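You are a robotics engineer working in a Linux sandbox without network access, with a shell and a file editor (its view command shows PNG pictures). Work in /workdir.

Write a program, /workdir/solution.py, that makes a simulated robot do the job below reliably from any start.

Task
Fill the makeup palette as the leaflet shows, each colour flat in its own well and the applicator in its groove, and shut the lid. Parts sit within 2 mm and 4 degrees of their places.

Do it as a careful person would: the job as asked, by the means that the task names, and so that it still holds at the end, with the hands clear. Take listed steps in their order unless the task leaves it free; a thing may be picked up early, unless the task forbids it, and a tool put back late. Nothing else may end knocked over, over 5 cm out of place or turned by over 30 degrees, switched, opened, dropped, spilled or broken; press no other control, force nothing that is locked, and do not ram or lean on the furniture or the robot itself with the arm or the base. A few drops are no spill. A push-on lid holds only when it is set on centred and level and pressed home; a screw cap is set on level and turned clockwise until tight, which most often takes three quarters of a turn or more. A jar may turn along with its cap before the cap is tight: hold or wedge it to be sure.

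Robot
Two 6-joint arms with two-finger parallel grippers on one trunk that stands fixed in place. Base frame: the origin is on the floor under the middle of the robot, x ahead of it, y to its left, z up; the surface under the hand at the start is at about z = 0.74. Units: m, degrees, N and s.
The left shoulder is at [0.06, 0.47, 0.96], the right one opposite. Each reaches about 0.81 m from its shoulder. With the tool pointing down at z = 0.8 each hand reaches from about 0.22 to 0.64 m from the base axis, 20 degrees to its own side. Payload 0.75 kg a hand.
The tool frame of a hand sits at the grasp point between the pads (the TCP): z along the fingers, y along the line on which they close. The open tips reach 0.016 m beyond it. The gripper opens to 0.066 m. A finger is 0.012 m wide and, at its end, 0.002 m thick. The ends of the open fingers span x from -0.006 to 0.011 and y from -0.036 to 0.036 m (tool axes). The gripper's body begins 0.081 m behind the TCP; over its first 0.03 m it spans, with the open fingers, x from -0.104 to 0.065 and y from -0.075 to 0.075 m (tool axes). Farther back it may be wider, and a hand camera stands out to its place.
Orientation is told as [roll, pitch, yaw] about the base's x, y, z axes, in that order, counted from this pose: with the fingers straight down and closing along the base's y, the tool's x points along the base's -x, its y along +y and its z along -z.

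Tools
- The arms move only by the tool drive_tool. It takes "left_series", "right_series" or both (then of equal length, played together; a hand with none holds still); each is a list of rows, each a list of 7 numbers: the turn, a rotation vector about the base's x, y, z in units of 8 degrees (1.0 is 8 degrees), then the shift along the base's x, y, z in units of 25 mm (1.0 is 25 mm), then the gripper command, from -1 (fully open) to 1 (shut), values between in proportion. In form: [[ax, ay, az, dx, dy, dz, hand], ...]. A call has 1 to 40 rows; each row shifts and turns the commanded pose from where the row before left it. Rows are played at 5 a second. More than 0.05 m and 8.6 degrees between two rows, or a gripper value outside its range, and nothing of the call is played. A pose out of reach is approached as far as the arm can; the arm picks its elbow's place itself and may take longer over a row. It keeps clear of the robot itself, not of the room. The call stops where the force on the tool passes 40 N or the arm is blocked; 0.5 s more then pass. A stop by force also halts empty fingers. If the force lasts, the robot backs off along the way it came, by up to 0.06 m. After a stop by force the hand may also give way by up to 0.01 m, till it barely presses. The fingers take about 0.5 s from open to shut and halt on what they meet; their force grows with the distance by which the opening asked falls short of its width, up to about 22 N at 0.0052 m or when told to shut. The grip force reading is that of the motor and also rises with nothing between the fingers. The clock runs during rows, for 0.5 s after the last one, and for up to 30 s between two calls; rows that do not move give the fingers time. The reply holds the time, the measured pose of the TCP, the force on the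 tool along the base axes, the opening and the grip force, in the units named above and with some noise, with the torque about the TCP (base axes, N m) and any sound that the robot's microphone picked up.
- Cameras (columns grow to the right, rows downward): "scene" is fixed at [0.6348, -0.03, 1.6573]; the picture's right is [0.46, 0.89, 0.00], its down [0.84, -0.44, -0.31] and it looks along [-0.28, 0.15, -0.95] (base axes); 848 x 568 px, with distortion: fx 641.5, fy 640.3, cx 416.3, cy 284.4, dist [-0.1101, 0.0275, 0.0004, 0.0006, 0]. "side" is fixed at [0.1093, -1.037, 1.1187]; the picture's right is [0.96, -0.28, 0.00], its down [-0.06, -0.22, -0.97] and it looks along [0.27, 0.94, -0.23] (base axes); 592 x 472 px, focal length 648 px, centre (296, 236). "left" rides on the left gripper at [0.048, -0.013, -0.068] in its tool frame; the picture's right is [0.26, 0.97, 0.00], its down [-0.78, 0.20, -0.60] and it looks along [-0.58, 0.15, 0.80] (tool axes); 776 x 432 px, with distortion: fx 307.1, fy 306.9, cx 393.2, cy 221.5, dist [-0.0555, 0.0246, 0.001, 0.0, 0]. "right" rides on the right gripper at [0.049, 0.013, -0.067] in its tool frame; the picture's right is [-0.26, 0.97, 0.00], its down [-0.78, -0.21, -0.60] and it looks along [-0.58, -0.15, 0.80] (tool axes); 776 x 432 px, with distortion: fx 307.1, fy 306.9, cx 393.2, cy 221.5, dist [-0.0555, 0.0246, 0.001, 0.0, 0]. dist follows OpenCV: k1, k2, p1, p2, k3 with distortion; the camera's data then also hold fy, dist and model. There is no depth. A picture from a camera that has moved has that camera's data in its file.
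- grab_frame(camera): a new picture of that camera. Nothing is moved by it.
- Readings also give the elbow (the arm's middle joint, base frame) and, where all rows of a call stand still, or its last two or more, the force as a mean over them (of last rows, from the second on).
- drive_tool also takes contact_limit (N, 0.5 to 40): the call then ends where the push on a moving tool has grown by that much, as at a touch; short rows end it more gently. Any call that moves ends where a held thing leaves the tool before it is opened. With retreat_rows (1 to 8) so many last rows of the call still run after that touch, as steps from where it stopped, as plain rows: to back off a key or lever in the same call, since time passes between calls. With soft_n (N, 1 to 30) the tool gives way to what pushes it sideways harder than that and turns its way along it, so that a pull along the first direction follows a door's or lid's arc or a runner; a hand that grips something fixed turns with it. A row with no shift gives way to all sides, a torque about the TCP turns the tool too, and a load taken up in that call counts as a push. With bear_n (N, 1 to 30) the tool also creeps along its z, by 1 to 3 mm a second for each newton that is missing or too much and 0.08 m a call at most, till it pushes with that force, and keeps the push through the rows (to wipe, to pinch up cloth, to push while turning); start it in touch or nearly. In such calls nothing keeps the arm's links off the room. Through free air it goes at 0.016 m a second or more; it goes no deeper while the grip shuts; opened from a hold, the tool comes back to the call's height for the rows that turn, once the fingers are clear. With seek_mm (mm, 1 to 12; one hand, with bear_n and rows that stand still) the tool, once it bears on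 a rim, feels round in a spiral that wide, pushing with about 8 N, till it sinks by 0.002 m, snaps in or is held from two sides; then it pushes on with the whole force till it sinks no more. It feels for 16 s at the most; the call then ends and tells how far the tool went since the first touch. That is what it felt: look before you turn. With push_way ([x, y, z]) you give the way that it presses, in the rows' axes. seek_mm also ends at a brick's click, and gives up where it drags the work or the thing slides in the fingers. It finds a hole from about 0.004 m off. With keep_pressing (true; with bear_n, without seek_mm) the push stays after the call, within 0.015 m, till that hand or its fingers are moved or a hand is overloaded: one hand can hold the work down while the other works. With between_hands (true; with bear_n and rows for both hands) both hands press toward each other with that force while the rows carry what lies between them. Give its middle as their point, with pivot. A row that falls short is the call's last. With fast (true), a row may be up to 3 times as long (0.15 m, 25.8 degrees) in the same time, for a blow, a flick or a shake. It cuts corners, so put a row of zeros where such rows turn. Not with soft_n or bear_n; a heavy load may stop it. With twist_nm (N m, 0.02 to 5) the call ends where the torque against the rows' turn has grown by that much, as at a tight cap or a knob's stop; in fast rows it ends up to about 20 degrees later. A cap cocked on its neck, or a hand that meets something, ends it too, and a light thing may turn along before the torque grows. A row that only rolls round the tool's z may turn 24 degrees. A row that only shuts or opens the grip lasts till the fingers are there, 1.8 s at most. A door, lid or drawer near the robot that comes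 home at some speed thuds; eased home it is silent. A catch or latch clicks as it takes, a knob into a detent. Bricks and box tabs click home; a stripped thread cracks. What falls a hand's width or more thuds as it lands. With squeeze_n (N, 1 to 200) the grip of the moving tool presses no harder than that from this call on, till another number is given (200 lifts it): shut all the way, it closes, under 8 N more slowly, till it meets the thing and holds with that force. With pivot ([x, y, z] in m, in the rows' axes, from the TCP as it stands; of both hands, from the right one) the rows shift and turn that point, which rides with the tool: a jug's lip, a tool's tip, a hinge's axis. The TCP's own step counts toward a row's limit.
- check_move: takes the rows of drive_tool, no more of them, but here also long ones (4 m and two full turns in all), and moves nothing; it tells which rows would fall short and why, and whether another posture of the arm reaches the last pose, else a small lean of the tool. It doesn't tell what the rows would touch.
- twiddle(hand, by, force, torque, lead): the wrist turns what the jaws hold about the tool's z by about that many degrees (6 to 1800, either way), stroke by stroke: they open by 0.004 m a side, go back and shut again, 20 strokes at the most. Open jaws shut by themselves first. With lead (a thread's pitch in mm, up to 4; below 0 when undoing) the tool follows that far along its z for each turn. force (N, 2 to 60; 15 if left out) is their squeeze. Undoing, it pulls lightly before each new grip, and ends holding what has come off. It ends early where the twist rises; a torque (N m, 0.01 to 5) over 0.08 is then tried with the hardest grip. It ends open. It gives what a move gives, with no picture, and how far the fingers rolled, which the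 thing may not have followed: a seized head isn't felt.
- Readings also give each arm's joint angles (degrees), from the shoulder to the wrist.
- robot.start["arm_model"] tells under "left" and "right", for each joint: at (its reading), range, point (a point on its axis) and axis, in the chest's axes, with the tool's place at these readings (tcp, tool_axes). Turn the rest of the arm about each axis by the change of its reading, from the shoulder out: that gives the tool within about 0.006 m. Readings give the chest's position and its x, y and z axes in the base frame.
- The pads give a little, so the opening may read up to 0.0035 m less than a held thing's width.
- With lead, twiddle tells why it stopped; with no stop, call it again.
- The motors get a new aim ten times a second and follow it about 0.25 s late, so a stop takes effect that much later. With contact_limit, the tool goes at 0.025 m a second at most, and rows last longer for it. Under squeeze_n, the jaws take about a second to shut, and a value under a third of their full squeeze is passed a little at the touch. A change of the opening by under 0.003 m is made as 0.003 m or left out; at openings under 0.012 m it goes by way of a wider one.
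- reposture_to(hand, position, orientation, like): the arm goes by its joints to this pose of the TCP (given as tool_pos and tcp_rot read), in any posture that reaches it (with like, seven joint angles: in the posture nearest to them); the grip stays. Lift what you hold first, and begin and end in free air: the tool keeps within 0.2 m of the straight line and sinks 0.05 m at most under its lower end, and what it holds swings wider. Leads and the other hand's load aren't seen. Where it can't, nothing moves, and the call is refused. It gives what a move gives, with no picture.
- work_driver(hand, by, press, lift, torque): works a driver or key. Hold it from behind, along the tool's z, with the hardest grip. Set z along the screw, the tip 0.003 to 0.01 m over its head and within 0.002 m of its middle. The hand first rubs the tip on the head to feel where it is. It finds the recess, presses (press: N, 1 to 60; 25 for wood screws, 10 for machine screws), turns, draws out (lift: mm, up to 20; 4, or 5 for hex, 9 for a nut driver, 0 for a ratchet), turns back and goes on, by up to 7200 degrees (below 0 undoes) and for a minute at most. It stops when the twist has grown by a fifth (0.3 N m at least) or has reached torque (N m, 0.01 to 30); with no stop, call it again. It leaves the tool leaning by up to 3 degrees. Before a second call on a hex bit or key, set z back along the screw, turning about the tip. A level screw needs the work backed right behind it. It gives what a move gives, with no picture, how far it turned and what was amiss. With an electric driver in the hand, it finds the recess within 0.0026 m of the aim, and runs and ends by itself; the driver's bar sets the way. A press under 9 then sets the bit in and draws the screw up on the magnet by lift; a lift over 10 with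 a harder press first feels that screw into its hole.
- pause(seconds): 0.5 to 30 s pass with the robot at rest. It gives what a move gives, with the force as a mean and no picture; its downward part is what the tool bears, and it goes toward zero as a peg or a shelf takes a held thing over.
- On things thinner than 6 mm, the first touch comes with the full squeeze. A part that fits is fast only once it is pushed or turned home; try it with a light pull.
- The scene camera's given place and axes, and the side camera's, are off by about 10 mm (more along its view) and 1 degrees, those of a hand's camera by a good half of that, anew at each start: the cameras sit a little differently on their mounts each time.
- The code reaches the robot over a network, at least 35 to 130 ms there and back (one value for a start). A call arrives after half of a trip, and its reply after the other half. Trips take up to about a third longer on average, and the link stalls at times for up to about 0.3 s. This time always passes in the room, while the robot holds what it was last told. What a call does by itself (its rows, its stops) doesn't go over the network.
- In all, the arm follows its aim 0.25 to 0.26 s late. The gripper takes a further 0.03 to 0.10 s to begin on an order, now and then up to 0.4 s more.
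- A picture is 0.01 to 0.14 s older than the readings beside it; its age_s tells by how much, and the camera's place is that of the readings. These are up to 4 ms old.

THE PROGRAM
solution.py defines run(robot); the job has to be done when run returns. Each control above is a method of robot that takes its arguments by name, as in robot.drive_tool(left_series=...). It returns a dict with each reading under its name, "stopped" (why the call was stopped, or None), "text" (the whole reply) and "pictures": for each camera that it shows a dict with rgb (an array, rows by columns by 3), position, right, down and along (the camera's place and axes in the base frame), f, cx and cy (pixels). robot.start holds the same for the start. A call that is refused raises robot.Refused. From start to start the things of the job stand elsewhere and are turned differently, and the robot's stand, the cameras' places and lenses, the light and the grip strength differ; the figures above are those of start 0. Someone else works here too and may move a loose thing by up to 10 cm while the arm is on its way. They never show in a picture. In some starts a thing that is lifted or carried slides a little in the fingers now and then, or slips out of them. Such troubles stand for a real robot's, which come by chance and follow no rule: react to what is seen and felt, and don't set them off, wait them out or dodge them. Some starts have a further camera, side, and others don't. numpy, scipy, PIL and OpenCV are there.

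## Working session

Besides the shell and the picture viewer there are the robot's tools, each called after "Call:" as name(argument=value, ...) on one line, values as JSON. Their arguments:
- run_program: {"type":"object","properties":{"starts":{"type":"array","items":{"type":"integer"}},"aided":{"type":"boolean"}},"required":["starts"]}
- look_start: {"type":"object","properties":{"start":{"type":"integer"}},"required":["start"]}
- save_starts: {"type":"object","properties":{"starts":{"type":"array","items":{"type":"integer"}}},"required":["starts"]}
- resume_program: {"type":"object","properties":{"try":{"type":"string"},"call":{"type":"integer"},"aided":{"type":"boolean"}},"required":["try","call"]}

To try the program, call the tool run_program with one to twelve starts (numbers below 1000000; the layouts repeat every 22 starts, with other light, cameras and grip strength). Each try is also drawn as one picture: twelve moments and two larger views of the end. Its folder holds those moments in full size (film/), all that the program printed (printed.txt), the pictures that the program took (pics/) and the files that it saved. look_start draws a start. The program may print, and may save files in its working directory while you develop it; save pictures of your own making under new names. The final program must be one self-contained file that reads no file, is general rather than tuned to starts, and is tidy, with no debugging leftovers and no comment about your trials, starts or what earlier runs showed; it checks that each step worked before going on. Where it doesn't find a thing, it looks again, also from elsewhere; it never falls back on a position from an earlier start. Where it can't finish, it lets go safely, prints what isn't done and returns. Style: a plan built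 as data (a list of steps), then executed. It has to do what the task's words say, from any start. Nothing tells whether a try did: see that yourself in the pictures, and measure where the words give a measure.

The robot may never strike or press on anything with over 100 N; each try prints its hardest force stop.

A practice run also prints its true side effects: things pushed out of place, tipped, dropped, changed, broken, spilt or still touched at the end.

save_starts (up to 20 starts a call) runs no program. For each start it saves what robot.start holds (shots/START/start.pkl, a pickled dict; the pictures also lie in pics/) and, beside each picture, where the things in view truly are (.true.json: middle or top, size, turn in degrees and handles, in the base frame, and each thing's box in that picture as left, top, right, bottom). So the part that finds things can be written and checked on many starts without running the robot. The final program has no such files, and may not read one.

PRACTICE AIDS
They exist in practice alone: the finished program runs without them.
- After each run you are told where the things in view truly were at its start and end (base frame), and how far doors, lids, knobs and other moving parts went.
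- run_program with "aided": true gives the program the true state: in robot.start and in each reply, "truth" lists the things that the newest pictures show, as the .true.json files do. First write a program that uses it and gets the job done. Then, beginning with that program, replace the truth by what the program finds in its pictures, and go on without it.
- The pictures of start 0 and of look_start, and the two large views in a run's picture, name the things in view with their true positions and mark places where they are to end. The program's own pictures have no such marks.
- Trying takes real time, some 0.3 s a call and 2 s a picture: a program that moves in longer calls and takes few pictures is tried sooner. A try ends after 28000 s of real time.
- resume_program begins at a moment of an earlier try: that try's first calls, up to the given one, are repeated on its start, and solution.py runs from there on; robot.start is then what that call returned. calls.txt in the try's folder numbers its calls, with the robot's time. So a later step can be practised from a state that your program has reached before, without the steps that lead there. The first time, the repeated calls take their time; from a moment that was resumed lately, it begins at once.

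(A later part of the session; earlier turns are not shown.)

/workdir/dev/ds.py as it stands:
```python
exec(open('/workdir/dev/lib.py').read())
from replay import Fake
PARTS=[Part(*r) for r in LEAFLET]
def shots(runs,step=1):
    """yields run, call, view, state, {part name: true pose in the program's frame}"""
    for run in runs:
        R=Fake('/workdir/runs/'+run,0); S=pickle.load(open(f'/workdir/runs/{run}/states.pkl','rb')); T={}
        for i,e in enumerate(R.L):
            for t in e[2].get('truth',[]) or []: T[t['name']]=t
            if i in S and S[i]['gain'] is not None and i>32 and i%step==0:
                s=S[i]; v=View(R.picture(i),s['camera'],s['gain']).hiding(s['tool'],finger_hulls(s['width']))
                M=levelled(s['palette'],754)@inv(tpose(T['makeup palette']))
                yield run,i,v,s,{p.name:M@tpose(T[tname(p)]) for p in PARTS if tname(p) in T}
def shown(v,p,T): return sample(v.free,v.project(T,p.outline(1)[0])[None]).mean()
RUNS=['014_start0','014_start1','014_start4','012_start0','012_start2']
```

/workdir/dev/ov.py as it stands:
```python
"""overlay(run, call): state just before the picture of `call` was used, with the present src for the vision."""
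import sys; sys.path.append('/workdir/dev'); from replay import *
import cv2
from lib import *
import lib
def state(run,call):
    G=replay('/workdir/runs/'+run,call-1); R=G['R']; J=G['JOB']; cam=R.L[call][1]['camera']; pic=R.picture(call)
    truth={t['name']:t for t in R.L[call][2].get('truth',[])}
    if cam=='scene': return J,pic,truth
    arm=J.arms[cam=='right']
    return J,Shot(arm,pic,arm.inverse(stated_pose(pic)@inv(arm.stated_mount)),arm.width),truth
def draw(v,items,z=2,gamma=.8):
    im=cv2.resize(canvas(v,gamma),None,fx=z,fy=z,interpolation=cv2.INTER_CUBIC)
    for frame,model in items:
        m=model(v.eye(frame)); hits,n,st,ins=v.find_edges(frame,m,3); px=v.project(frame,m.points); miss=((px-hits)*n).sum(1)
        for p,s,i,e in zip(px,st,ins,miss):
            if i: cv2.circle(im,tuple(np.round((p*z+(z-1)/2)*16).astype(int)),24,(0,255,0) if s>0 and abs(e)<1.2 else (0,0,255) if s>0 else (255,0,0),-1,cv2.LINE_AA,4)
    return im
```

```bash
cd /workdir; cat src/d_arm.py src/e_sight.py
```

```text
# ---------------------------------------------------------------- the arms

SHOULDER = np.array([60.0, 470.0, 960.0])
UPPER_ARM, FOREARM, HAND, BEND = 305.94, 300.0, 199.7, 11.31
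JOINT_LOW, JOINT_HIGH = np.array([-160, -90, 25, -160, 16, -172]), np.array([160, 69.5, 165, 160, 122, 172])
FRICTION_BAND = np.array([0.27, 0.8, 0.5, 0.2, 0.2, 0.2])
POINTING_DOWN = np.diag([-1.0, 1, -1])
TIP = np.array([3.8, 0, 15.5])
FULL_OPENING = 66.0


class Mishap(Exception):
    """A step didn't work out, but may be tried again."""


class Arm:
    """One arm. Joint angles are those that the motors read; tool poses are the true ones, as far as known."""

    def __init__(self, robot, name):
        self.robot, self.name, self.reading = robot, name, robot.start
        self.side = 1 if name == "right" else -1
        self.shoulder = SHOULDER * (1, -self.side, 1)
        self.errors = np.zeros(15)      # the shoulder's shift and turn, the joints' offsets, the camera's turn
        self.stated_mount = inv(self.read_pose()) @ stated_pose(robot.start["pictures"][name])
        self.mount = self.stated_mount
        self.command, self.grip, self.clicked = None, -1.0, False
        self.sag, self.stuck = np.array([0, -1, -0.5, 0, 0, 0]), np.zeros(6, bool)

    def wrist_turn(self, joints):
        twist, pitch, roll = joints[3:]
        return rot_z(self.side * twist) @ rot_y(pitch) @ rot_z(self.side * roll)

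    def forward(self, joints):
        base, shoulder, elbow = joints[:3]
        upper = rot_z(self.side * base) @ rot_y(shoulder + BEND)
        fore = upper @ rot_y(elbow - BEND)
        hand = fore @ self.wrist_turn(joints)
        return pose(self.shoulder + UPPER_ARM * upper[:, 2] + FOREARM * fore[:, 2] + HAND * hand[:, 2], hand)

    def upper_joints(self, point, place):
        """The three upper joints that bring a point, given from the elbow in the forearm's axes, to the place."""
        x, y, z = place - self.shoulder
        out, lower = np.sqrt(max(x * x + y * y - point[1] ** 2, 1)), np.hypot(point[0], point[2])
        span = np.clip(np.hypot(out, z), abs(UPPER_ARM - lower) + 1, UPPER_ARM + lower - 0.01)
        base = np.arctan2(y, x) - np.arctan2(point[1], out)
        shoulder = np.arctan2(out, z) - np.arccos((UPPER_ARM ** 2 + span ** 2 - lower ** 2) / (2 * UPPER_ARM * span))
        elbow = np.arccos((span ** 2 - UPPER_ARM ** 2 - lower ** 2) / (2 * UPPER_ARM * lower)) - np.arctan2(point[0], point[2])
        return np.degrees([self.side * base, shoulder, elbow]) + (0, -BEND, BEND)

    def inverse(self, tool):
        base, shoulder, elbow = self.upper_joints(FOREARM * UP, tool[:3, 3] - HAND * tool[:3, 2])
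        hand = (rot_z(self.side * base) @ rot_y(shoulder + elbow)).T @ tool[:3, :3]
        twist, pitch, roll = np.degrees([np.arctan2(hand[1, 2], hand[0, 2]), np.arccos(np.clip(hand[2, 2], -1, 1)),
                                         np.arctan2(hand[2, 1], -hand[2, 0])])
        return np.array([base, shoulder, elbow, self.side * twist, pitch, self.side * roll])

    def tool_at(self, joints, errors=None):
        errors = self.errors if errors is None else errors
        return nudge(errors[:6], self.shoulder) @ self.forward(joints + errors[6:12])

    def camera_at(self, joints, errors=None):
        errors = self.errors if errors is None else errors
        return self.tool_at(joints, errors) @ nudge(np.r_[0, 0, 0, errors[12:]], TIP) @ self.mount

    def joints_for(self, tool):
        return self.inverse(inv(nudge(self.errors[:6], self.shoulder)) @ tool) - self.errors[6:12]

    def tip_at(self, joints):
        return carry(self.tool_at(joints), TIP)

    def moved_to(self, joints, place):
        """The same wrist angles, with the upper joints turned so that the fingertips come to the place."""
        tip = FOREARM * UP + self.wrist_turn(joints + self.errors[6:12]) @ (TIP + HAND * UP)
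        upper = self.upper_joints(tip, carry(inv(nudge(self.errors[:6], self.shoulder)), place))
        return np.r_[upper - self.errors[6:9], joints[3:]]

    def raised(self, joints, level, shift=(0, 0, 0)):
        """The joints that shift the fingertips and lift them to the level, if they are lower."""
        return self.moved_to(joints, np.maximum(self.tip_at(joints) + shift, (-np.inf, -np.inf, level)))

    def read_pose(self):
        turn = Rotation.from_euler("xyz", self.reading[self.name + "_tcp_rot"], degrees=True).as_matrix()
        return pose(1000 * np.asarray(self.reading[self.name + "_tool_pos"]), turn @ POINTING_DOWN)

    @property
    def joints(self):
        return self.inverse(self.read_pose())

    @property
    def tool(self):
        return self.tool_at(self.joints)

    @property
    def width(self):
        return 1000 * self.reading[self.name + "_width"]

    def anchor(self):
        """Rows are steps from the commanded pose, which no reading tells: this sets it to a known one."""
        self.command, self.way = self.forward(self.joints + self.sag), np.zeros(6)
        angles = Rotation.from_matrix(self.command[:3, :3] @ POINTING_DOWN).as_euler("xyz", degrees=True)
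        with suppress(self.robot.Refused):
            self.reading = self.robot.reposture_to(hand=self.name, position=list(self.command[:3, 3] / 1000),
                                                   orientation=list(angles),
                                                   like=list(self.reading[self.name + "_joint angles"]))

    def play(self, rows):
        for first in range(0, len(rows), 40):
            self.reading = self.robot.drive_tool(**{self.name + "_series": rows[first:first + 40]})
            self.clicked |= "click" in str(self.reading.get("heard"))
            if self.reading["stopped"]:
                self.command = None
                raise Mishap(f"the {self.name} arm was stopped: {self.reading['stopped']}")

    def rows_to(self, joints):
        goal = self.forward(joints)
        turn, shift = turn_of(goal[:3, :3] @ self.command[:3, :3].T), goal[:3, 3] - self.command[:3, 3]
        count = int(max(norm(turn) / 8.3, norm(shift) / 48)) + 1
        self.command = goal
        return [[*(turn / 8 / count), *(shift / 25 / count), self.grip]] * count

    def line(self, first, last, stride=24, bulge=0.0):
        """Joint angles that lead from the first to the last, slower toward both ends.

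        The fingertips go straight, but for a bulge along the base's x."""
        start, way = self.tip_at(first), self.tip_at(last) - self.tip_at(first)
        size = max(np.hypot(norm(way), 2.5 * bulge) / stride, abs(last - first).max() / 6)
        shares = 0.5 - 0.5 * np.cos(np.linspace(0, np.pi, int(1.6 * size + 2 * size ** 0.5 + 1.9))[1:])
        return [self.moved_to(first + share * (last - first), start + share * way + (bulge * np.sin(np.pi * share), 0, 0))
                for share in shares]

    def can_follow(self, path):
        low, high = np.minimum(JOINT_LOW, self.joints - 1), np.maximum(JOINT_HIGH, self.joints + 1)
        return all(np.all((low <= joints) & (joints <= high)) for joints in path)

    def follow(self, path):
        """Goes through these joint angles, each joint's command leading by its friction."""
        if self.command is None:
            self.anchor()
        rows, previous = [], self.joints
        for joints in path:
            self.way = np.where(abs(joints - previous) > 0.02, np.sign(joints - previous), self.way)
            rows += self.rows_to(joints + self.sag + self.way * FRICTION_BAND)
            previous = joints
        self.play(rows + self.rest(1))
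        short = step_of(inv(self.tool) @ self.tool_at(previous))
        if norm(short[:3]) > 25 or norm(short[3:]) > 6:
            self.command = None
            raise Mishap(f"the {self.name} arm fell short")
        bent = np.sin(np.radians(previous[4])) ** 2       # in a straight wrist, twist and roll stand in for each other
        self.sag = np.clip(self.sag + 0.6 * (previous - self.joints) * (1, 1, 1, bent, 1, bent), -2.5, 2.5)

    def go_straight(self, goal, stride=24):
        path = self.line(self.joints, self.joints_for(goal), stride)
        if not self.can_follow(path):
            raise Mishap(f"the {self.name} arm can't go straight there")
        self.follow(path)

    def rise_to(self, level):
        """Lifts the fingertips straight up to the level, if they are lower."""
        if self.tip_at(self.joints)[2] < level - 3:
            self.follow(self.line(self.joints, self.raised(self.joints, level), 7))

    def creep(self, point, step):
        """A small step of a point on the tool, made with the three upper joints, which slip less than the wrist."""
        start = self.joints
        slopes = jacobian(lambda upper: carry(self.tool_at(np.r_[upper, start[3:]]), point), start[:3])
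        change = np.linalg.solve(slopes, step)
        if step[2] <= 0 and change[1] < 0:      # turning the shoulder back would shake the whole arm
            change = np.insert(np.linalg.solve(slopes[:2, ::2], step[:2]), 1, 0)
        change = np.r_[change * (abs(change) * norm(slopes, axis=0) > 0.3), 0, 0, 0]
        way = np.where(change == 0, self.way, np.sign(change))
        push = np.maximum(0.65 * abs(change), 0.1 * (self.stuck & (way == self.way))) * np.sign(change)
        aim = self.inverse(self.command) + push + 0.75 * (way - self.way) * FRICTION_BAND
        aim = start + self.sag + np.clip(aim - start - self.sag, -FRICTION_BAND - 0.9, FRICTION_BAND + 0.9)
        self.play(self.rows_to(aim) + self.rest(2))
        self.way, self.stuck = way, (change != 0) & (abs(self.joints - start) < 0.03)

    def relax(self):
        """Takes all lead off the command, so that friction holds the arm where it is."""
        self.way = np.zeros(6)
        self.play(self.rows_to(self.joints + self.sag) + self.rest(1))

    def sink(self, point, goal, tolerance, gate):
        """Lowers a point on the tool to the goal, or till it rests on something, and returns what is still missing.

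        It passes the height gate over the goal only while it is within tolerance sideways."""
        previous, idle = np.inf, 0
        for _ in range(40):
            missing = goal - carry(self.tool, point)
            aside, height = norm(missing[:2]), -missing[2]
            dbg('sink', missing, self.inverse(self.command) - self.joints - self.sag, level=2)
            may_drop = aside < tolerance or height > gate + 1.5
            idle, previous = (idle + may_drop) * (abs(height - previous) < 0.25), height
            if height < -0.8 or (height < 0.5 and aside < 1.5 * tolerance) or idle > 5:
                break
            drop = np.clip(height, 0, max(1.3, 0.5 * (height - gate))) if may_drop else 0
            self.creep(point, np.r_[missing[:2], -drop])
        return missing

    def press(self, point, level):
        """Pushes a point on the tool lightly down toward the level and returns the height at which it rests."""
        for _ in range(3):
            height = carry(self.tool, point)[2] - level
            dbg('press', round(height, 2), level=2)
            if height > 0.6:
                self.creep(point, (0, 0, -min(height + 0.5, 4)))
        self.relax()
        return carry(self.tool, point)[2]

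    def rest(self, count):
        return [[0, 0, 0, 0, 0, 0, self.grip]] * count

    def open_to(self, width):
        self.grip = float(np.clip(1 - 2 * width / FULL_OPENING, -1, 1))
        self.play(self.rest(4))


# ---------------------------------------------------------------- where things truly are

ARM_DOUBT = np.r_[1, 1, 1, 0.2, 0.2, 0.2, 1, 1, 1, 2, 2, 2, 0.4, 0.4, 0.4]
LOOK_DOUBT = np.array([0.25, 0.25, 0.25, 0.12, 0.12, 0.12])

Shot = namedtuple("Shot", "arm picture joints width")


class Calibration:
    """A Kalman filter over the errors of both arms and the poses of the palette and of one part."""

    def __init__(self, arms):
        self.arms, self.frames, self.doubts = arms, {}, {}
        self.slots = {"left": np.r_[0:15], "right": np.r_[15:30], "palette": np.r_[30:36], "part": np.r_[36:42]}
        self.covariance = np.diag(np.r_[ARM_DOUBT, ARM_DOUBT, np.ones(12)] ** 2)

    def expect(self, name, frame, doubt):
        """Forgets what was known of this thing's pose."""
        slot = self.slots[name]
        self.covariance[slot] = self.covariance[:, slot] = 0
        self.covariance[slot, slot], self.frames[name], self.doubts[name] = np.square(doubt), frame, doubt

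    def loosen(self, name, doubt):
        self.covariance[self.slots[name], self.slots[name]] += np.square(doubt)

    def learn(self, shot, name, fit, depth_doubt):
        """Takes in a pose that was fitted to a hand's picture. One that is far off means that the thing has moved."""
        arm, used = shot.arm, np.r_[self.slots[shot.arm.name], self.slots[name]]
        seen = inv(arm.camera_at(shot.joints)) @ fit.pose
        ray = np.r_[inv(seen)[:3, 3], 0, 0, 0] * depth_doubt
        noise = inv(fit.information + 1e-4 * np.eye(6)) + np.diag(LOOK_DOUBT ** 2) + np.outer(ray, ray)

        def mismatch(step):
            camera = arm.camera_at(shot.joints, arm.errors + step[:15])
            return step_of(inv(self.frames[name] @ nudge(step[15:])) @ camera @ seen)

        def linearised():
            slopes = np.zeros((6, len(self.covariance)))
            slopes[:, used] = jacobian(mismatch, np.zeros(21))
            return slopes, mismatch(np.zeros(21))

        slopes, miss = linearised()
        if miss @ np.linalg.solve(slopes @ self.covariance @ slopes.T + noise, miss) > 40:
            dbg('moved', name, miss)
            self.expect(name, self.frames[name] @ nudge(miss * (1, 1, 0, 0, 0, 1)), self.doubts[name])
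            slopes, miss = linearised()
        gain = self.covariance @ slopes.T @ inv(slopes @ self.covariance @ slopes.T + noise)
        change, kept = -gain @ miss, np.eye(len(gain)) - gain @ slopes
        self.covariance = kept @ self.covariance @ kept.T + gain @ noise @ gain.T
        for each in self.arms:
            each.errors = each.errors + change[self.slots[each.name]]
        for each, frame in self.frames.items():
            self.frames[each] = frame @ nudge(change[self.slots[each]])
        return arm.camera_at(shot.joints) @ seen


def fit_mount(shots):
    """The camera's pose on the gripper, from pictures of the fingers at several openings; None if they don't show."""
    arm, shifts = shots[0].arm, grid(*[np.arange(-14, 15, 2)] * 2, np.arange(-12, 13, 4))
    views = {View(shot.picture, arm.stated_mount): partial(finger_edges, shot.width) for shot in shots}
    guesses = [guess for view, model in views.items() for guess in likely_poses(view, [np.eye(4)], model, shifts, 3, 2)]
    fits = [fit_edges(views, guess, (4, 4, 4, 0.6, 0.6, 0.6), (10, 8, 5, 3, 3), TIP) for guess in guesses]
    best = max(fits, key=lambda fit: fit.count)
    dbg('mount', [round(f.support, 2) for f in fits], step_of(best.pose))
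    return inv(best.pose) @ arm.stated_mount if best.support > 0.6 else None


class Sight:
    """Takes the pictures and keeps what they have shown."""

    def __init__(self, robot, arms, parts):
        self.robot, self.parts, self.calibration = robot, parts, Calibration(arms)
        self.scene_pose, self.gains = stated_pose(robot.start["pictures"]["scene"]), {}
        self.table, self.palette, self.palette_is_sure = None, None, False

    def shoot(self, arm):
        picture = self.robot.grab_frame(camera=arm.name)["pictures"][arm.name]
        return Shot(arm, picture, arm.inverse(stated_pose(picture) @ inv(arm.stated_mount)), arm.width)

    def view(self, shot, hidden=()):
        """The view of a hand's camera without the fingers and without these further bodies in the tool frame."""
        view = View(shot.picture, shot.arm.camera_at(shot.joints), self.gains.get(shot.arm.name, np.ones(3)))
        return view.hiding(shot.arm.tool_at(shot.joints), [*finger_hulls(shot.width), *hidden])

    def balance(self, camera, view, palette):
        """The palette's known colour tells each camera's colour cast."""
        seen = view.colour_at(palette, grid(np.arange(-86, 30, 36), (-46, -10, 26, 62), [0]))
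        if camera not in self.gains and seen is not None:
            self.gains[camera] = view.gain * PALETTE_COLOUR / seen

    # ---- the palette

    def best_palette(self, view, guesses, spread, reaches, needed):
        views = {view: partial(palette_edges, self.parts)}
        fits = [fit_edges(views, guess, spread, reaches, tolerance=0.4 + 0.4 * reaches[-1]) for guess in guesses]
        best = max(fits, key=lambda fit: fit.count * fit.support ** 2)
        dbg('palette fit', round(best.support, 2), best.count, level=2)
        return best if best.support > needed and best.count > 70 else None

    def search_palette(self, view, spread=(10, 10, 15, 1, 1, 5)):
        """Looks for the palette anywhere and turned any way."""
        searches = palette_guesses(view, self.parts, np.array([*WORK_MIDDLE, TABLE + PALETTE_HEIGHT]), 350)
        fits = (self.best_palette(view, guesses, spread, (6, 4, 3, 2), 0.7) for guesses in searches)
        return next(filter(None, fits), None)

    def expect_palette(self, frame):
        self.palette, self.palette_is_sure = levelled(frame, TABLE + PALETTE_HEIGHT), False
        self.calibration.expect("palette", self.palette, (20, 20, 0.3, 0.1, 0.1, 3))

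    def scene_view(self, register):
        """A view from the scene camera, and whether it shows the palette.

        With register the palette's known pose sets the camera's pose right, unless it has plainly moved."""
        picture = self.robot.grab_frame(camera="scene")["pictures"]["scene"]
        view, first = View(picture, self.scene_pose), self.palette is None
        fit = self.search_palette(view) if first or register else self.search_palette(view, (10, 10, 1, 0.2, 0.2, 5))
        if fit:
            self.balance("scene", view, fit.pose)
            change = None if first else step_of(inv(self.palette) @ fit.pose)
            dbg('scene palette', round(fit.support, 2), change)
            moved = first or norm(change[:2]) > (40 if register else 7) or abs(change[5]) > 4
            if moved:
                self.expect_palette(fit.pose)
            if first or (register and not moved):
                self.scene_pose = self.palette @ inv(fit.pose) @ self.scene_pose
        return View(picture, self.scene_pose, self.gains.get("scene", np.ones(3))), fit is not None

    def see_palette(self, shot, hidden=(), from_afar=False):
        """Fits the palette at or near its place. A close view may mistake one well for the next, so it looks no farther."""
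        view, expected = self.view(shot, hidden), self.palette
        fit = self.best_palette(view, [expected], (4, 4, 4, 1.5, 1.5, 1.5), (8, 5, 3, 3), 0.85)
        for reach, swing, needed in ((45, 9, 0.85), (120, 24, 0.75)) if from_afar else ((12, 6, 0.62),):
            if not fit:
                frames = [expected @ pose(rotation=rot_z(yaw)) for yaw in range(-swing, swing + 1, 3)]
                shifts = grid(*[np.arange(-reach, reach + 1, 3)] * 2, [0])
                guesses = likely_poses(view, frames, partial(palette_edges, self.parts), shifts, 3.5, 5)
                spread = (10, 10, 10, 3, 3, 3) if from_afar else (4, 4, 4, 1.5, 1.5, 1.5)
                fit = self.best_palette(view, [expected, *guesses], spread, (10, 6, 6, 3, 3), needed)
        if not fit:
            self.palette_is_sure = False
            raise Mishap("the palette is not where it was")
        self.palette_is_sure |= from_afar
        self.balance(shot.arm.name, view, fit.pose)
        self.calibration.loosen("palette", (0.2, 0.2, 0, 0, 0, 0.1))
        self.palette = self.calibration.learn(shot, "palette", fit, 0.002)
        dbg('palette', round(fit.support, 2), fit.count, step_of(inv(expected) @ self.palette), level=1 + (fit.support > 0.85 and apart(expected, self.palette) < 2))

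    # ---- the parts

    def search_part(self, view, part, centre, radius):
        """The part's pose, or None: not at a place that has proved empty, in another's well or on the leaflet."""
        barred = part.not_at + [self.palette @ other.seat for other in self.parts if other.seated is not None]
        for found in part_finds(view, part, part_guesses(view, part, centre, radius)):
            on_leaflet = self.table is not None and self.table.before_leaflet(found[None, :3, 3]) < 0
            if not on_leaflet and all(apart(found, place) > 6 for place in barred):
                return found
        return None

    def see_part(self, shot, part, first):
        """Finds a part that lies at or near where it is expected, and refines its pose look by look."""
        view, expected = self.view(shot), part.pose
        near = part_finds(view, part, near_guesses(view, part, expected))
        found = near[0] if near else self.search_part(view, part, expected[:3, 3], 120)
        if found is None:
            part.pose, part.not_at = None, [expected]
            raise Mishap(f"the {part.name} is not where it was")
        if first:
            level = min((RAIL_LEVEL, TABLE + PART_HEIGHT), key=lambda level: abs(level - found[2, 3]))
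            if abs(level - found[2, 3]) < 5 and lean_of(found) < 3 and off_palette(self.palette, found[:3, 3]) > 0:
                self.calibration.expect("part", levelled(found, level), (20, 20, 0.4, 0.3, 0.3, 20))
            else:
                self.calibration.expect("part", found, (20, 20, 10, 15, 15, 20))
        start = part.twin(found, yaw_of(self.calibration.frames["part"]))
        fit = fit_edges({view: partial(part_edges, part)}, start, (5, 5, 5, 1, 1, 3), (3, 3))
        seen = self.calibration.learn(shot, "part", fit, 0.012)
        part.pose = levelled(self.calibration.frames["part"], self.calibration.frames["part"][2, 3])
        dbg('part', part.name, round(fit.support, 2), 'found', step_of(inv(expected) @ found)[:3], 'lean', round(lean_of(found), 1), 'residual', step_of(inv(part.pose) @ seen), 'z', round(part.pose[2, 3], 1), level=1 + (fit.support > 0.8 and norm((found - expected)[:3, 3]) < 6))

    def see_held(self, shot, part, expected):
        """The held part's pose in the tool frame. It may have slid and swung, but the pads keep it in their middle."""
        tool, view = shot.arm.tool_at(shot.joints), self.view(shot)
        across, views = abs(expected[1, :3]) > 0.7, {view: partial(part_edges, part)}
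        start = tool @ expected
        starts = [pose((guess - start)[:3, 3]) @ start for guess in near_guesses(view, part, start)]
        fits = []
        for slide, swing in ((0.3, 0.5), (3, 6)):
            spread = np.r_[np.where(across, 0.5, (4, 4, slide)), np.where(across, swing, (0.3, 0.3, 1.5))]
            tries = [fit_edges(views, start, spread, (10, 6, 3, 3)) for start in starts]
            fits.append(max(tries, key=lambda fit: fit.count))
        best = fits[int(fits[0].support < 0.7 and fits[1].support > fits[0].support + 0.2)]
        dbg('held', [(round(f.support, 2), f.count, step_of(inv(tool @ expected) @ f.pose)) for f in fits], level=1 + (best is fits[0] and best.support > 0.7))
        return inv(tool) @ best.pose if best.support > 0.5 else expected

    def palette_view(self, shot, doubtful):
        """The shot as a view in the palette's frame; the part that is in doubt has no say in where the palette is."""
        seat = inv(shot.arm.tool_at(shot.joints)) @ self.palette @ doubtful.seat
        self.see_palette(shot, [carry(seat, doubtful.hull(3))])
        view = self.view(shot)
        view.pose = inv(self.palette) @ view.pose
        return view


def lie_of(part, views):
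    """The part's pose at its well, from several views in the palette's frame; None if it isn't there."""
    raised, models = part.seat @ pose(3 * UP), {view: partial(part_edges, part) for view in views}
    starts = [part.seat, *near_guesses(views[0], part, raised)]
    fits = [fit_edges(models, start, (3, 3, 3, 6, 6, 3), (10, 6, 3, 3)) for start in starts]
    best = max(fits, key=lambda fit: fit.count)
    dbg('lie', part.name, round(best.support, 2), best.count, step_of(inv(part.seat) @ best.pose), 'highest', round(carry(inv(part.seat) @ best.pose, part.outline()[0])[:, 2].max(), 1))
    return best.pose if best.support > 0.55 and any(has_colour(view, part, best.pose) for view in views) else None


def sits_flat(part, lie):
    offset = inv(part.seat) @ part.twin(lie, 0)
    highest = carry(offset, part.outline()[0])[:, 2].max()
    return norm(offset[:2, 3]) < 2 and abs(yaw_of(offset)) < 4 and highest < 2.8
```

```bash
cd /workdir; cat src/f_routes.py; cat dev/hook.py; cat dev/ovs.py
```

```text
# ---------------------------------------------------------------- grasps and routes

GRIP_DEPTH = 3.5
TRAVEL_LEVEL = RAIL_LEVEL + 22
DECK_FRONT, DECK_TOP, SHOULDER_RADIUS = 170.0, 835.0, 100.0
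TILTS = (10, 18, 26, 34, 40)
HEADINGS = {ROUND: np.arange(0, 360, 10), OBLONG: np.arange(0, 360, 90), STICK: np.arange(0, 360, 180)}

# How far a route rises and draws back at its ends, whether toward the shoulder, and how far it bulges ahead.
DETOURS = sorted(grid((0, 40, 110, 180), (0, 50, 110, 180), (0, 1), (0, -50, 50, -100, 100, -160)),
                 key=lambda detour: abs(detour) @ (4, 1, 1, 0.7))

Stance = namedtuple("Stance", "arm camera_on_top tilt heading")
Grasp = namedtuple("Grasp", "strain take give target")


def grip_point(stance):
    """The place near the fingertips' lowest corner that takes hold, in the tool frame."""
    return TIP + (-4.3 if stance.camera_on_top else 4.3, 0, 0)


def hand_pose(stance, place):
    """The tool pose whose fingers lean by the tilt toward the heading, close level and have their grip at place."""
    rotation = rot_z(stance.heading) @ rot_y(-stance.tilt) @ POINTING_DOWN @ rot_z(180 * stance.camera_on_top)
    return pose(place - rotation @ grip_point(stance), rotation)


def stances(arms, headings, tilts=TILTS):
    return [Stance(*choice) for choice in product(arms, (True, False), tilts, headings)]


def box_points(*ranges):
    points = grid(*(np.linspace(low, high, int((high - low) / 16) + 2) for low, high in ranges))
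    return points[np.isclose(points[..., None], ranges).any((1, 2))]


HAND_POINTS = np.vstack([box_points((-28, 28), (-75, 75), (-100, -76)), box_points((-35, 35), (-35, 35), (-240, -100)),
                         box_points((-112, -55), (-23, 23), (-150, -103)), box_points((44, 66), (-26, 26), (-88, -66)),
                         box_points((-33, 33), (-55, 55), (-76, -45))])
FINGER_POINTS = np.vstack([grid((-1.5, 9), (-25, 0, 25), [15.5]), grid((-11, 14), (-35, 0, 35), [-12])])


class Room:
    """What the hands must keep clear of: the things on the table, the robot's trunk, the leaflet and the open lid."""

    def __init__(self, table=None, palette=None):
        self.table = table
        self.from_lid = None if palette is None else inv(lid_frame(palette, LID_OPEN))

    def gaps(self, tool):
        """The room from the hand to the table's things, the trunk, the leaflet and the lid, and from the fingers to the lid."""
        hand, gaps = carry(tool, HAND_POINTS), np.full(5, np.inf)
        points = np.vstack([hand, carry(tool, FINGER_POINTS)])
        x, y, z = hand.T
        gaps[0] = z.min() - RAIL_LEVEL + 10
        gaps[1] = min(np.maximum(x - DECK_FRONT, z - DECK_TOP).min(),
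                      np.hypot(x - SHOULDER[0], abs(y) - SHOULDER[1]).min() - SHOULDER_RADIUS)
        if self.table is not None:
            gaps[2] = self.table.before_leaflet(points)
        if self.from_lid is not None:
            beyond = abs(carry(self.from_lid, points) + (0, LID_LENGTH / 2, 0)) - (PALETTE_HALF[0], LID_LENGTH / 2, 4)
            gaps[3:] = [part.min() for part in np.split(norm(np.maximum(beyond, 0), axis=1), [len(hand)])]
        return gaps

    def tightness(self, stance, place):
        """How near the hand comes to its joints' limits and to things; infinite where it can't stand so."""
        tool = hand_pose(stance, place)
        joints = stance.arm.joints_for(tool)
        margins = np.minimum(joints - JOINT_LOW, JOINT_HIGH - joints)
        gap = self.gaps(tool).min() if margins.min() > 1.5 else 0
        return np.inf if gap < 6 else np.square(np.maximum(15 - margins, 0) / 12).sum() + (max(28 - gap, 0) / 10) ** 2

    def strain(self, stance, place, heights=(0, 30)):
        """How awkward it is to work at these heights over the place. A camera that looks steeply down sees best."""
        slant = stance.tilt + (-28 if stance.camera_on_top else 28)
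        return (slant / 22) ** 2 + np.mean([self.tightness(stance, place + height * UP) for height in heights])

    def is_easy(self, arms, part, frame):
        return any(self.strain(stance, frame[:3, 3]) < 5 for stance in stances(arms, yaw_of(frame) + HEADINGS[part.half]))

    def route(self, arm, goal, load):
        """Joint angles along a clear way to the goal, kept as low as the fingers and the load's points allow."""
        ends, hanging = (arm.joints, arm.joints_for(goal)), np.vstack([FINGER_POINTS, *load])
        needed = np.minimum((18, 10, 18, 18, 18), np.minimum(self.gaps(arm.tool), self.gaps(goal)) - 3)

        def lowest(joints):
            return carry(arm.tool_at(joints), hanging)[:, 2].min()

        for rise, retreat, homeward, bulge in DETOURS:
            backs = [(arm.shoulder - tool[:3, 3] if homeward else -tool[:3, 2]) * (1, 1, 0) for tool in (arm.tool, goal)]
            vias = [arm.raised(end, TRAVEL_LEVEL + rise, retreat * unit(back)) for end, back in zip(ends, backs)]
            floor = min(map(lowest, vias))
            across = [arm.raised(joints, 0, max(floor - lowest(joints), 0) * UP) for joints in arm.line(*vias, bulge=bulge)]
            path = arm.line(ends[0], vias[0]) + across + arm.line(vias[1], ends[1])
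            if arm.can_follow(path) and all(np.all(self.gaps(arm.tool_at(joints)) >= needed) for joints in path):
                return path
        raise Mishap(f"the {arm.name} arm has no clear way")

    def best_grasp(self, arms, part, source, target):
        """The least awkward stances for taking the part at the source pose and setting it down at the target pose."""
        headings, best = HEADINGS[part.half], Grasp(np.inf, None, None, target)
        for arm, camera_on_top, tilt in product(arms, (True, False), TILTS):
            options, costs, joints = [], [], []
            for frame in (source, target):
                options.append([Stance(arm, camera_on_top, tilt, yaw_of(frame) + heading) for heading in headings])
                costs.append(np.array([self.strain(stance, frame[:3, 3]) for stance in options[-1]]))
                joints.append(np.array([arm.joints_for(hand_pose(stance, frame[:3, 3])) for stance in options[-1]]))
            for tried in part.tried:
                if tried[:2] == (arm, camera_on_top):
                    costs[0] += 0.8 * (abs(wrap(yaw_of(source) + headings - tried.heading)) < 35) + 0.3 * (tilt == tried.tilt)
            swing = abs(joints[0][:, None] - joints[1]).max(2) / 90
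            total = (costs[0] + abs(joints[0] - arm.joints).max(1) / 400)[:, None] + 1.5 * costs[1] + swing ** 2
            if part.half != ROUND:
                total[(headings[:, None] - headings) % 180 != 0] = np.inf
            i, j = np.unravel_index(total.argmin(), total.shape)
            if total[i, j] < best.strain:
                best = Grasp(total[i, j], options[0][i], options[1][j], target)
        return best


import pickle as _pickle, time as _time, traceback as _tb
_LOG=[]
def dbg(*a,level=1):
    if a[0]=='truth':
        p=a[1]; n=p.name if p.half==STICK else p.name+(' eyeshadow pan' if p.half==ROUND else ' pan'); T=ROBOT.truth
        if n not in T or 'makeup palette' not in T: return
        w=T['makeup palette']; W=pose(np.array(w['centre'][:2]+[.754])*1000,rot_z(w['yaw']))@pose((0,-2,0))
        a=('TRUTH',n,carry(inv(W@p.well),np.array(T[n]['centre'])*1000+[0,0,4]),'tilt',T[n].get('tilt'),'yaw',T[n].get('yaw',0)-w['yaw'],'palette',w['centre'],w['yaw'])
    line=f'[{len(ROBOT.log)-1}] '+' '.join(str(x) for x in a); _LOG.append(('  ' if level>1 else '')+line)
    if a[0]=='MISHAP' and 'Traceback' in a[1]: print(line); raise SystemExit
class _Logged:
    def __init__(s,r):
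        s._r=r; s.start=r.start; s.Refused=r.Refused; s.log=[('start',{},r.start)]; s.truth={}
        s._note(r.start)
    def _note(s,rep):
        for t in rep.get('truth',[]) or []: s.truth[t['name']]=t
    def __getattr__(s,n):
        f=getattr(s._r,n)
        def g(**k):
            rep=f(**k); s._note(rep)
            d={a:b for a,b in rep.items() if a!='text' or rep.get('stopped') or 'heard' in b or 'sound' in b or 'short' in b or 'microphone' in b}
            if d.get('pictures'): d['pictures']={c:{a:b for a,b in p.items() if a!='rgb'} for c,p in d['pictures'].items()}
            s.log.append((n,k,d))
            if 'text' in d and n!='grab_frame': dbg('TEXT',[l for l in d['text'].split('\n') if not l.startswith(('left_','right_','chest','time_s','truth'))])
            return rep
        return g
_STATES={}; _shoot=Sight.shoot
def _hook(self,arm):
    shot=_shoot(self,arm)
    _STATES[len(ROBOT.log)-1]=dict(width=shot.width,camera=arm.camera_at(shot.joints),tool=arm.tool_at(shot.joints),palette=None if self.palette is None else self.palette.copy(),seated=[p.seated for p in self.parts],poses=[p.pose for p in self.parts],gain=self.gains.get(arm.name),arm=arm.name)
    return shot
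Sight.shoot=_hook
_run=run
def run(robot):
    global ROBOT
    ROBOT=r=_Logged(robot); np.set_printoptions(suppress=True,precision=2,linewidth=200,legacy='1.25')
    try: _run(r)
    except SystemExit: pass
    except Exception: dbg(_tb.format_exc())
    finally:
        r.log[0]=('start',{},{**robot.start,'pictures':{c:{a:b for a,b in p.items() if a!='rgb'} for c,p in robot.start['pictures'].items()}})
        _pickle.dump(r.log,open('log.pkl','wb')); _pickle.dump(_STATES,open('states.pkl','wb')); open('debug.txt','w').write('\n'.join(_LOG)); print('calls',len(r.log),'cpu',round(_time.process_time(),1))
"""ovs.py run call... : palette model (state after the look) over the picture"""
exec(open('/workdir/dev/ds.py').read())
exec("def draw"+open('/workdir/dev/ov.py').read().split("def draw")[1])
def load(run,call):
    R=Fake('/workdir/runs/'+run,0); S=pickle.load(open(f'/workdir/runs/{run}/states.pkl','rb')); call=max(k for k in S if k<=call); s=S[call]
    v=View(R.picture(call),s['camera'],np.ones(3) if s['gain'] is None else s['gain']).hiding(s['tool'],finger_hulls(s['width']))
    for p,x in zip(PARTS,s['seated']): p.seated=x
    return v,s,call
if __name__=='__main__':
    ims=[]
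    for c in sys.argv[2:]:
        v,s,c=load(sys.argv[1],int(c)); m=partial(palette_edges,PARTS); f=fit_edges({v:m},s['palette'],(4,4,4,1.5,1.5,1.5),(8,5,3,3),tolerance=1.6)
        print(c,f.support,step_of(inv(s['palette'])@f.pose)); ims.append(draw(v,[(f.pose,m)],2 if len(sys.argv)<4 else 1))
    mont(ims,'tmp/m.png',2)
```

```bash
cd /workdir; sed -n 1,270p src/g_job.py
```

```text
# ---------------------------------------------------------------- moving about and finding things

Load = namedtuple("Load", "part stance held source")
ALL_ROUND = range(0, 360, 15)


class Bench:
    """The two arms, which move one at a time, and what is known of the things before them."""

    def __init__(self, robot):
        self.robot, self.arms = robot, [Arm(robot, "left"), Arm(robot, "right")]
        self.parts = [Part(*row) for row in LEAFLET]
        self.sight = Sight(robot, self.arms, self.parts)
        self.load, self.parked = None, set()

    @property
    def room(self):
        return Room(self.sight.table, self.sight.palette)

    def move(self, arm, goal):
        self.parked.discard(arm)
        arm.follow(self.room.route(arm, goal, [carry(self.load.held, self.load.part.hull())] if self.load else []))

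    def park(self, *arms):
        for arm in arms:
            if arm not in self.parked:
                self.move(arm, hand_pose(Stance(arm, False, 0, 0), np.array([250, arm.shoulder[1], 980])))
                self.parked.add(arm)

    def travel(self, arm, goal):
        """Takes a hand to the goal by a clear way, with the other one out of the way."""
        self.park(*(other for other in self.arms if other is not arm))
        self.move(arm, goal)

    def hover(self, options, places, sights):
        """Brings a hand to the first place or another, in the easiest stance from which its camera has the sights."""
        room, best, choice = self.room, np.inf, None
        views = {arm: View(self.robot.start["pictures"][arm.name], arm.mount).hiding(np.eye(4), finger_hulls(50))
                 for arm in self.arms}
        for place, stance in product(places, options):
            cost = room.strain(stance, place, [0]) + norm(place - places[0]) / 80
            if cost < best:
                tool, view = hand_pose(stance, place), views[stance.arm]
                cost += abs(stance.arm.joints_for(tool) - stance.arm.joints).max() / 300
                cost += 3 * (1 - sample(view.free, view.project(inv(tool), sights)[None]).mean())
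            if cost < best:
                best, choice = cost, (stance, place)
        if choice is None:
            raise Mishap("no hand reaches there")
        dbg('hover', choice[0].arm.name, choice[0][1:], choice[1] - places[0], round(best, 1), level=2)
        self.travel(choice[0].arm, hand_pose(*choice))
        return choice[0]

    def hover_over_palette(self, arms, offset, tilt):
        places = self.sight.palette[:3, 3] + offset + grid((0, -60, 60), (0, -60, 60, -120, 120), [0])
        sights = carry(self.sight.palette, grid(np.linspace(-90, 90, 7), np.linspace(-70, 70, 5), [0]))
        return self.hover(stances(arms, ALL_ROUND, [tilt]), places, sights).arm

    def scan(self):
        """Views from the hands' cameras, high over the table."""
        for y in (0, 170, -170, 320, -320):
            sights = grid((350, 450, 550), (y - 100, y, y + 100), [TABLE])
            arm = self.hover(stances(self.arms, ALL_ROUND, [34]), grid((420, 360), [y], [930]), sights).arm
            arm.open_to(FULL_OPENING)
            yield self.sight.view(self.sight.shoot(arm))

    def survey(self, register=False):
        """Looks at the whole table with the hands out of the way."""
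        self.park(*self.arms)
        view, found = self.sight.scene_view(register)
        if not found and not self.sight.palette_is_sure:
            fit = next(filter(None, map(self.sight.search_palette, self.scan())), None)
            if fit is None:
                raise Mishap("the palette is nowhere to be seen")
            self.sight.expect_palette(fit.pose)
        for part in self.parts:
            if part.seated is None and (part.pose is None or register):
                part.pose = self.sight.search_part(view, part, np.array([*WORK_MIDDLE, RAIL_LEVEL]), 400)
                dbg(part.name, None if part.pose is None else part.pose[:3, 3], level=1 + (part.pose is not None))
        rows = [part.pose[0, 3] for part in self.parts if part.pose is not None] or [self.sight.palette[0, 3]]
        last_row = self.sight.table.last_row if self.sight.table else np.median(rows) + 55
        self.sight.table = Table(view, self.sight.palette, last_row)
        return view

    def calibrate(self, arm):
        """Learns where the camera sits from the fingers, and the joints' errors from looks at the palette."""
        self.hover_over_palette([arm], (-50, -60 * arm.side, 110), 26)
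        shots = []
        for width in (24, 45, FULL_OPENING):
            arm.open_to(width)
            shots.append(self.sight.shoot(arm))
        mount = fit_mount(shots)
        if mount is None:
            raise Mishap(f"the {arm.name} fingers don't show clearly")
        arm.mount = mount
        self.sight.see_palette(shots[-1], from_afar=True)
        for offset, tilt in (((-30, -70 * arm.side, 50), 12), ((-30, -20 * arm.side, 40), 38)):
            self.hover_over_palette([arm], offset, tilt)
            self.sight.see_palette(self.sight.shoot(arm))

    def locate_palette(self):
        """Finds the palette again if it was not where it was expected."""
        if self.sight.palette_is_sure:
            return
        self.survey()
        calibrated = [arm for arm in self.arms if arm.mount is not arm.stated_mount]
        if len(calibrated) == 2:
            arm = self.hover_over_palette(calibrated, (-50, 0, 110), 26)
            arm.open_to(FULL_OPENING)
            self.sight.see_palette(self.sight.shoot(arm), from_afar=True)
            self.survey(register=True)

    def locate_part(self, part):
        self.survey()
        if part.pose is None:
            finds = (self.sight.search_part(view, part, np.r_[view.pose[:2, 3], RAIL_LEVEL], 220) for view in self.scan())
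            part.pose = next((found for found in finds if found is not None), None)
        if part.pose is None:
            part.not_at = []
            raise Mishap(f"the {part.name} is nowhere to be seen")


# ---------------------------------------------------------------- the job

# Straight walls by which the palette can be pinched: middle, direction, thickness, and the wells beside them.
WALLS = [((58, 26), 0, 8.7, {"highlighter", "blusher"}), ((58, -10), 0, 8.7, {"blusher", "bronzer"}),
         ((87.7, 8), 90, 14.0, {"blusher"}), ((87.7, -28), 90, 14.0, {"bronzer"}),
         ((-35, -66), 0, 9.8, {"applicator"}), ((35, -66), 0, 9.8, {"applicator"})]
HOOK_DEPTH, LID_FALLS = 16.0, 40.0


class Job(Bench):
    """The steps of the job. Each checks its outcome and raises Mishap where it has to be done again."""

    # ---- the palette's place

    def all_in_reach(self, palette):
        room, left = Room(self.sight.table, palette), [part for part in self.parts if part.seated is None]
        return (all(room.is_easy(self.arms, part, palette @ part.seat) for part in reversed(left))
                and all(room.is_easy(self.arms, part, part.pose) for part in left if part.pose is not None))

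    def best_pinch(self, goal):
        """The easiest wall and stance for drawing the palette to the goal: strain, wall, thickness, stance."""
        start, filled = self.sight.palette, {part.name for part in self.parts if part.seated is not None}
        rooms, best = (self.room, Room(self.sight.table, goal)), (np.inf,)
        for middle, direction, thickness, wells in WALLS:
            wall = np.array([*middle, -GRIP_DEPTH])
            for stance in stances(self.arms, [] if wells & filled else [direction, direction + 180], TILTS[:4]):
                strain = sum(room.strain(stance._replace(heading=stance.heading + yaw_of(frame)), carry(frame, wall))
                             for room, frame in zip(rooms, (start, goal)))
                best = min(best, (strain, wall, thickness, stance), key=lambda choice: choice[0])
        return best

    def better_place(self):
        """The nearest pose of the palette, over bare table, in which all that is left to do is within easy reach."""
        start, rim = self.sight.palette, outline(PALETTE_HALF, spacing=8)[0]
        moves = grid(np.arange(-160, 41, 20), np.arange(-60, 61, 20), [0], [0], [0], (0, -12, 12, -24, 24))
        for move in sorted(moves, key=lambda move: norm(move * (1, 1, 0, 0, 0, 2.5))):
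            way = [nudge(share * move, start[:3, 3]) @ start for share in np.linspace(0.2, 1, 5)]
            if min(self.sight.table.gap(carry(frame, rim)) for frame in way) > 9 and self.all_in_reach(way[-1]):
                if self.best_pinch(way[-1])[0] < 12:
                    return way[-1]
        raise Mishap("there is no better place for the palette")

    def bring_palette_near(self):
        """Where a well can't be reached, pinches a wall of the palette and draws it along the table."""
        self.locate_palette()
        if self.all_in_reach(self.sight.palette):
            return
        goal = self.better_place()
        strain, wall, thickness, stance = self.best_pinch(goal)
        dbg('shift', step_of(inv(self.sight.palette) @ goal), goal[:2, 3], round(strain, 1), wall, stance.arm.name, stance[1:])
        arm = stance.arm

        def pinching(palette, height):
            return hand_pose(stance._replace(heading=stance.heading + yaw_of(palette)), carry(palette, wall) + height * UP)

        self.travel(arm, pinching(self.sight.palette, 30))
        arm.open_to(thickness + 20)
        self.sight.see_palette(self.sight.shoot(arm))
        arm.go_straight(pinching(self.sight.palette, 11), 7)
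        self.sight.see_palette(self.sight.shoot(arm))
        arm.open_to(thickness + (6 if wall[1] < -60 else 12))
        missing = arm.sink(grip_point(stance), carry(self.sight.palette, wall), 1.4, GRIP_DEPTH + 1)
        arm.open_to(0)
        dbg('pinch', missing, arm.width)
        if missing[2] < -2 or not thickness - 4.5 < arm.width < thickness + 2:
            raise Mishap("the fingers missed the palette's wall")
        self.sight.palette_is_sure = False
        arm.go_straight(pinching(goal, 0), 5)
        arm.relax()
        arm.open_to(thickness + 5)
        arm.rise_to(TRAVEL_LEVEL)
        self.sight.expect_palette(goal)
        self.locate_palette()
        dbg('shifted', step_of(inv(goal) @ self.sight.palette))
        if apart(self.sight.palette, goal) > 15:
            raise Mishap("the palette didn't come along")

    # ---- the parts

    def fill(self, part):
        """Brings the part into its well, by way of the bare table where no one grasp will do."""
        if part.seated is not None:
            return
        self.locate_palette()
        if part.pose is None:
            self.locate_part(part)
        if apart(part.pose, self.sight.palette @ part.seat) < 8 and self.examine(part):
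            return
        for _ in range(3):
            if part.pose is None:
                self.locate_part(part)
            grasp = self.approach(part)
            self.take(part, grasp.take)
            if off_palette(self.sight.palette, grasp.target[:3, 3]) < 0:
                self.insert(part, grasp.give)
                if self.examine(part, grasp.give):
                    return
                raise Mishap(f"the {part.name} doesn't lie flat in its well")
            self.set_down(grasp.give, grasp.target)
            part.tried = []
        raise Mishap(f"the {part.name} didn't get to its well")

    def bare_spots(self, part):
        """Poses for the part on the bare table, well apart, the nearest to its way first."""
        middle, margin = (part.pose + self.sight.palette @ part.seat)[:3, 3] / 2, part.half[0] + 32
        others = [other.pose[:3, 3] for other in self.parts if other.pose is not None and other is not part]
        places, chosen = grid(np.arange(290, 560, 20), np.arange(-340, 341, 20), [TABLE + PART_HEIGHT]), []
        for place in places[norm(places - middle, axis=1).argsort()]:
            if (len(chosen) < 12 and min(self.sight.table.gap([place]), off_palette(self.sight.palette, place)) > margin
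                    and all(norm(place - other) > 80 for other in others + chosen)):
                chosen.append(place)
        return [pose(place, rot_z(yaw)) for place in chosen for yaw in range(0, 180, 180 if part.half == ROUND else 30)]

    def next_grasp(self, part):
        """The grasp that takes the part to its well, or else to a spot from where a second grasp does."""
        on_palette = off_palette(self.sight.palette, part.pose[:3, 3]) < 0
        best = self.room.best_grasp(self.arms, part, part.pose, self.sight.palette @ part.seat)
        if on_palette or best.strain > 6:
            self.survey()
            room, least = self.room, np.inf if on_palette else best.strain
            for spot in self.bare_spots(part):
                first = room.best_grasp(self.arms, part, part.pose, spot)
                total = first.strain + 3
                if total < least:
                    total += room.best_grasp(self.arms, part, spot, self.sight.palette @ part.seat).strain
                if total < least:
                    best, least = first, total
            if least == np.inf:
                self.bring_palette_near()
                raise Mishap(f"no hand can bring the {part.name} to its well")
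        return best

    def approach(self, part):
        """Brings a hand over the part and returns the grasp that suits where it is seen from there."""
        for _ in range(3):
            planned, grasp = part.pose, self.next_grasp(part)
            stance = grasp.take
            dbg('grasp', part.name, stance.arm.name, np.round(stance[1:]), np.round(grasp.give[1:]), round(grasp.strain, 1), grasp.target[:3, 3])
            part.tried.append(stance)
            self.travel(stance.arm, hand_pose(stance, planned[:3, 3] + 30 * UP))
            stance.arm.open_to(part.width_across(planned, stance.heading) + 16)
            self.sight.see_part(self.sight.shoot(stance.arm), part, first=True)
            turn = yaw_of(inv(planned) @ part.twin(part.pose, yaw_of(planned)))
            if apart(part.pose, planned) < 12 and abs(turn) < 10:
                return grasp._replace(take=stance._replace(heading=stance.heading + turn))
            part.tried.pop()
```

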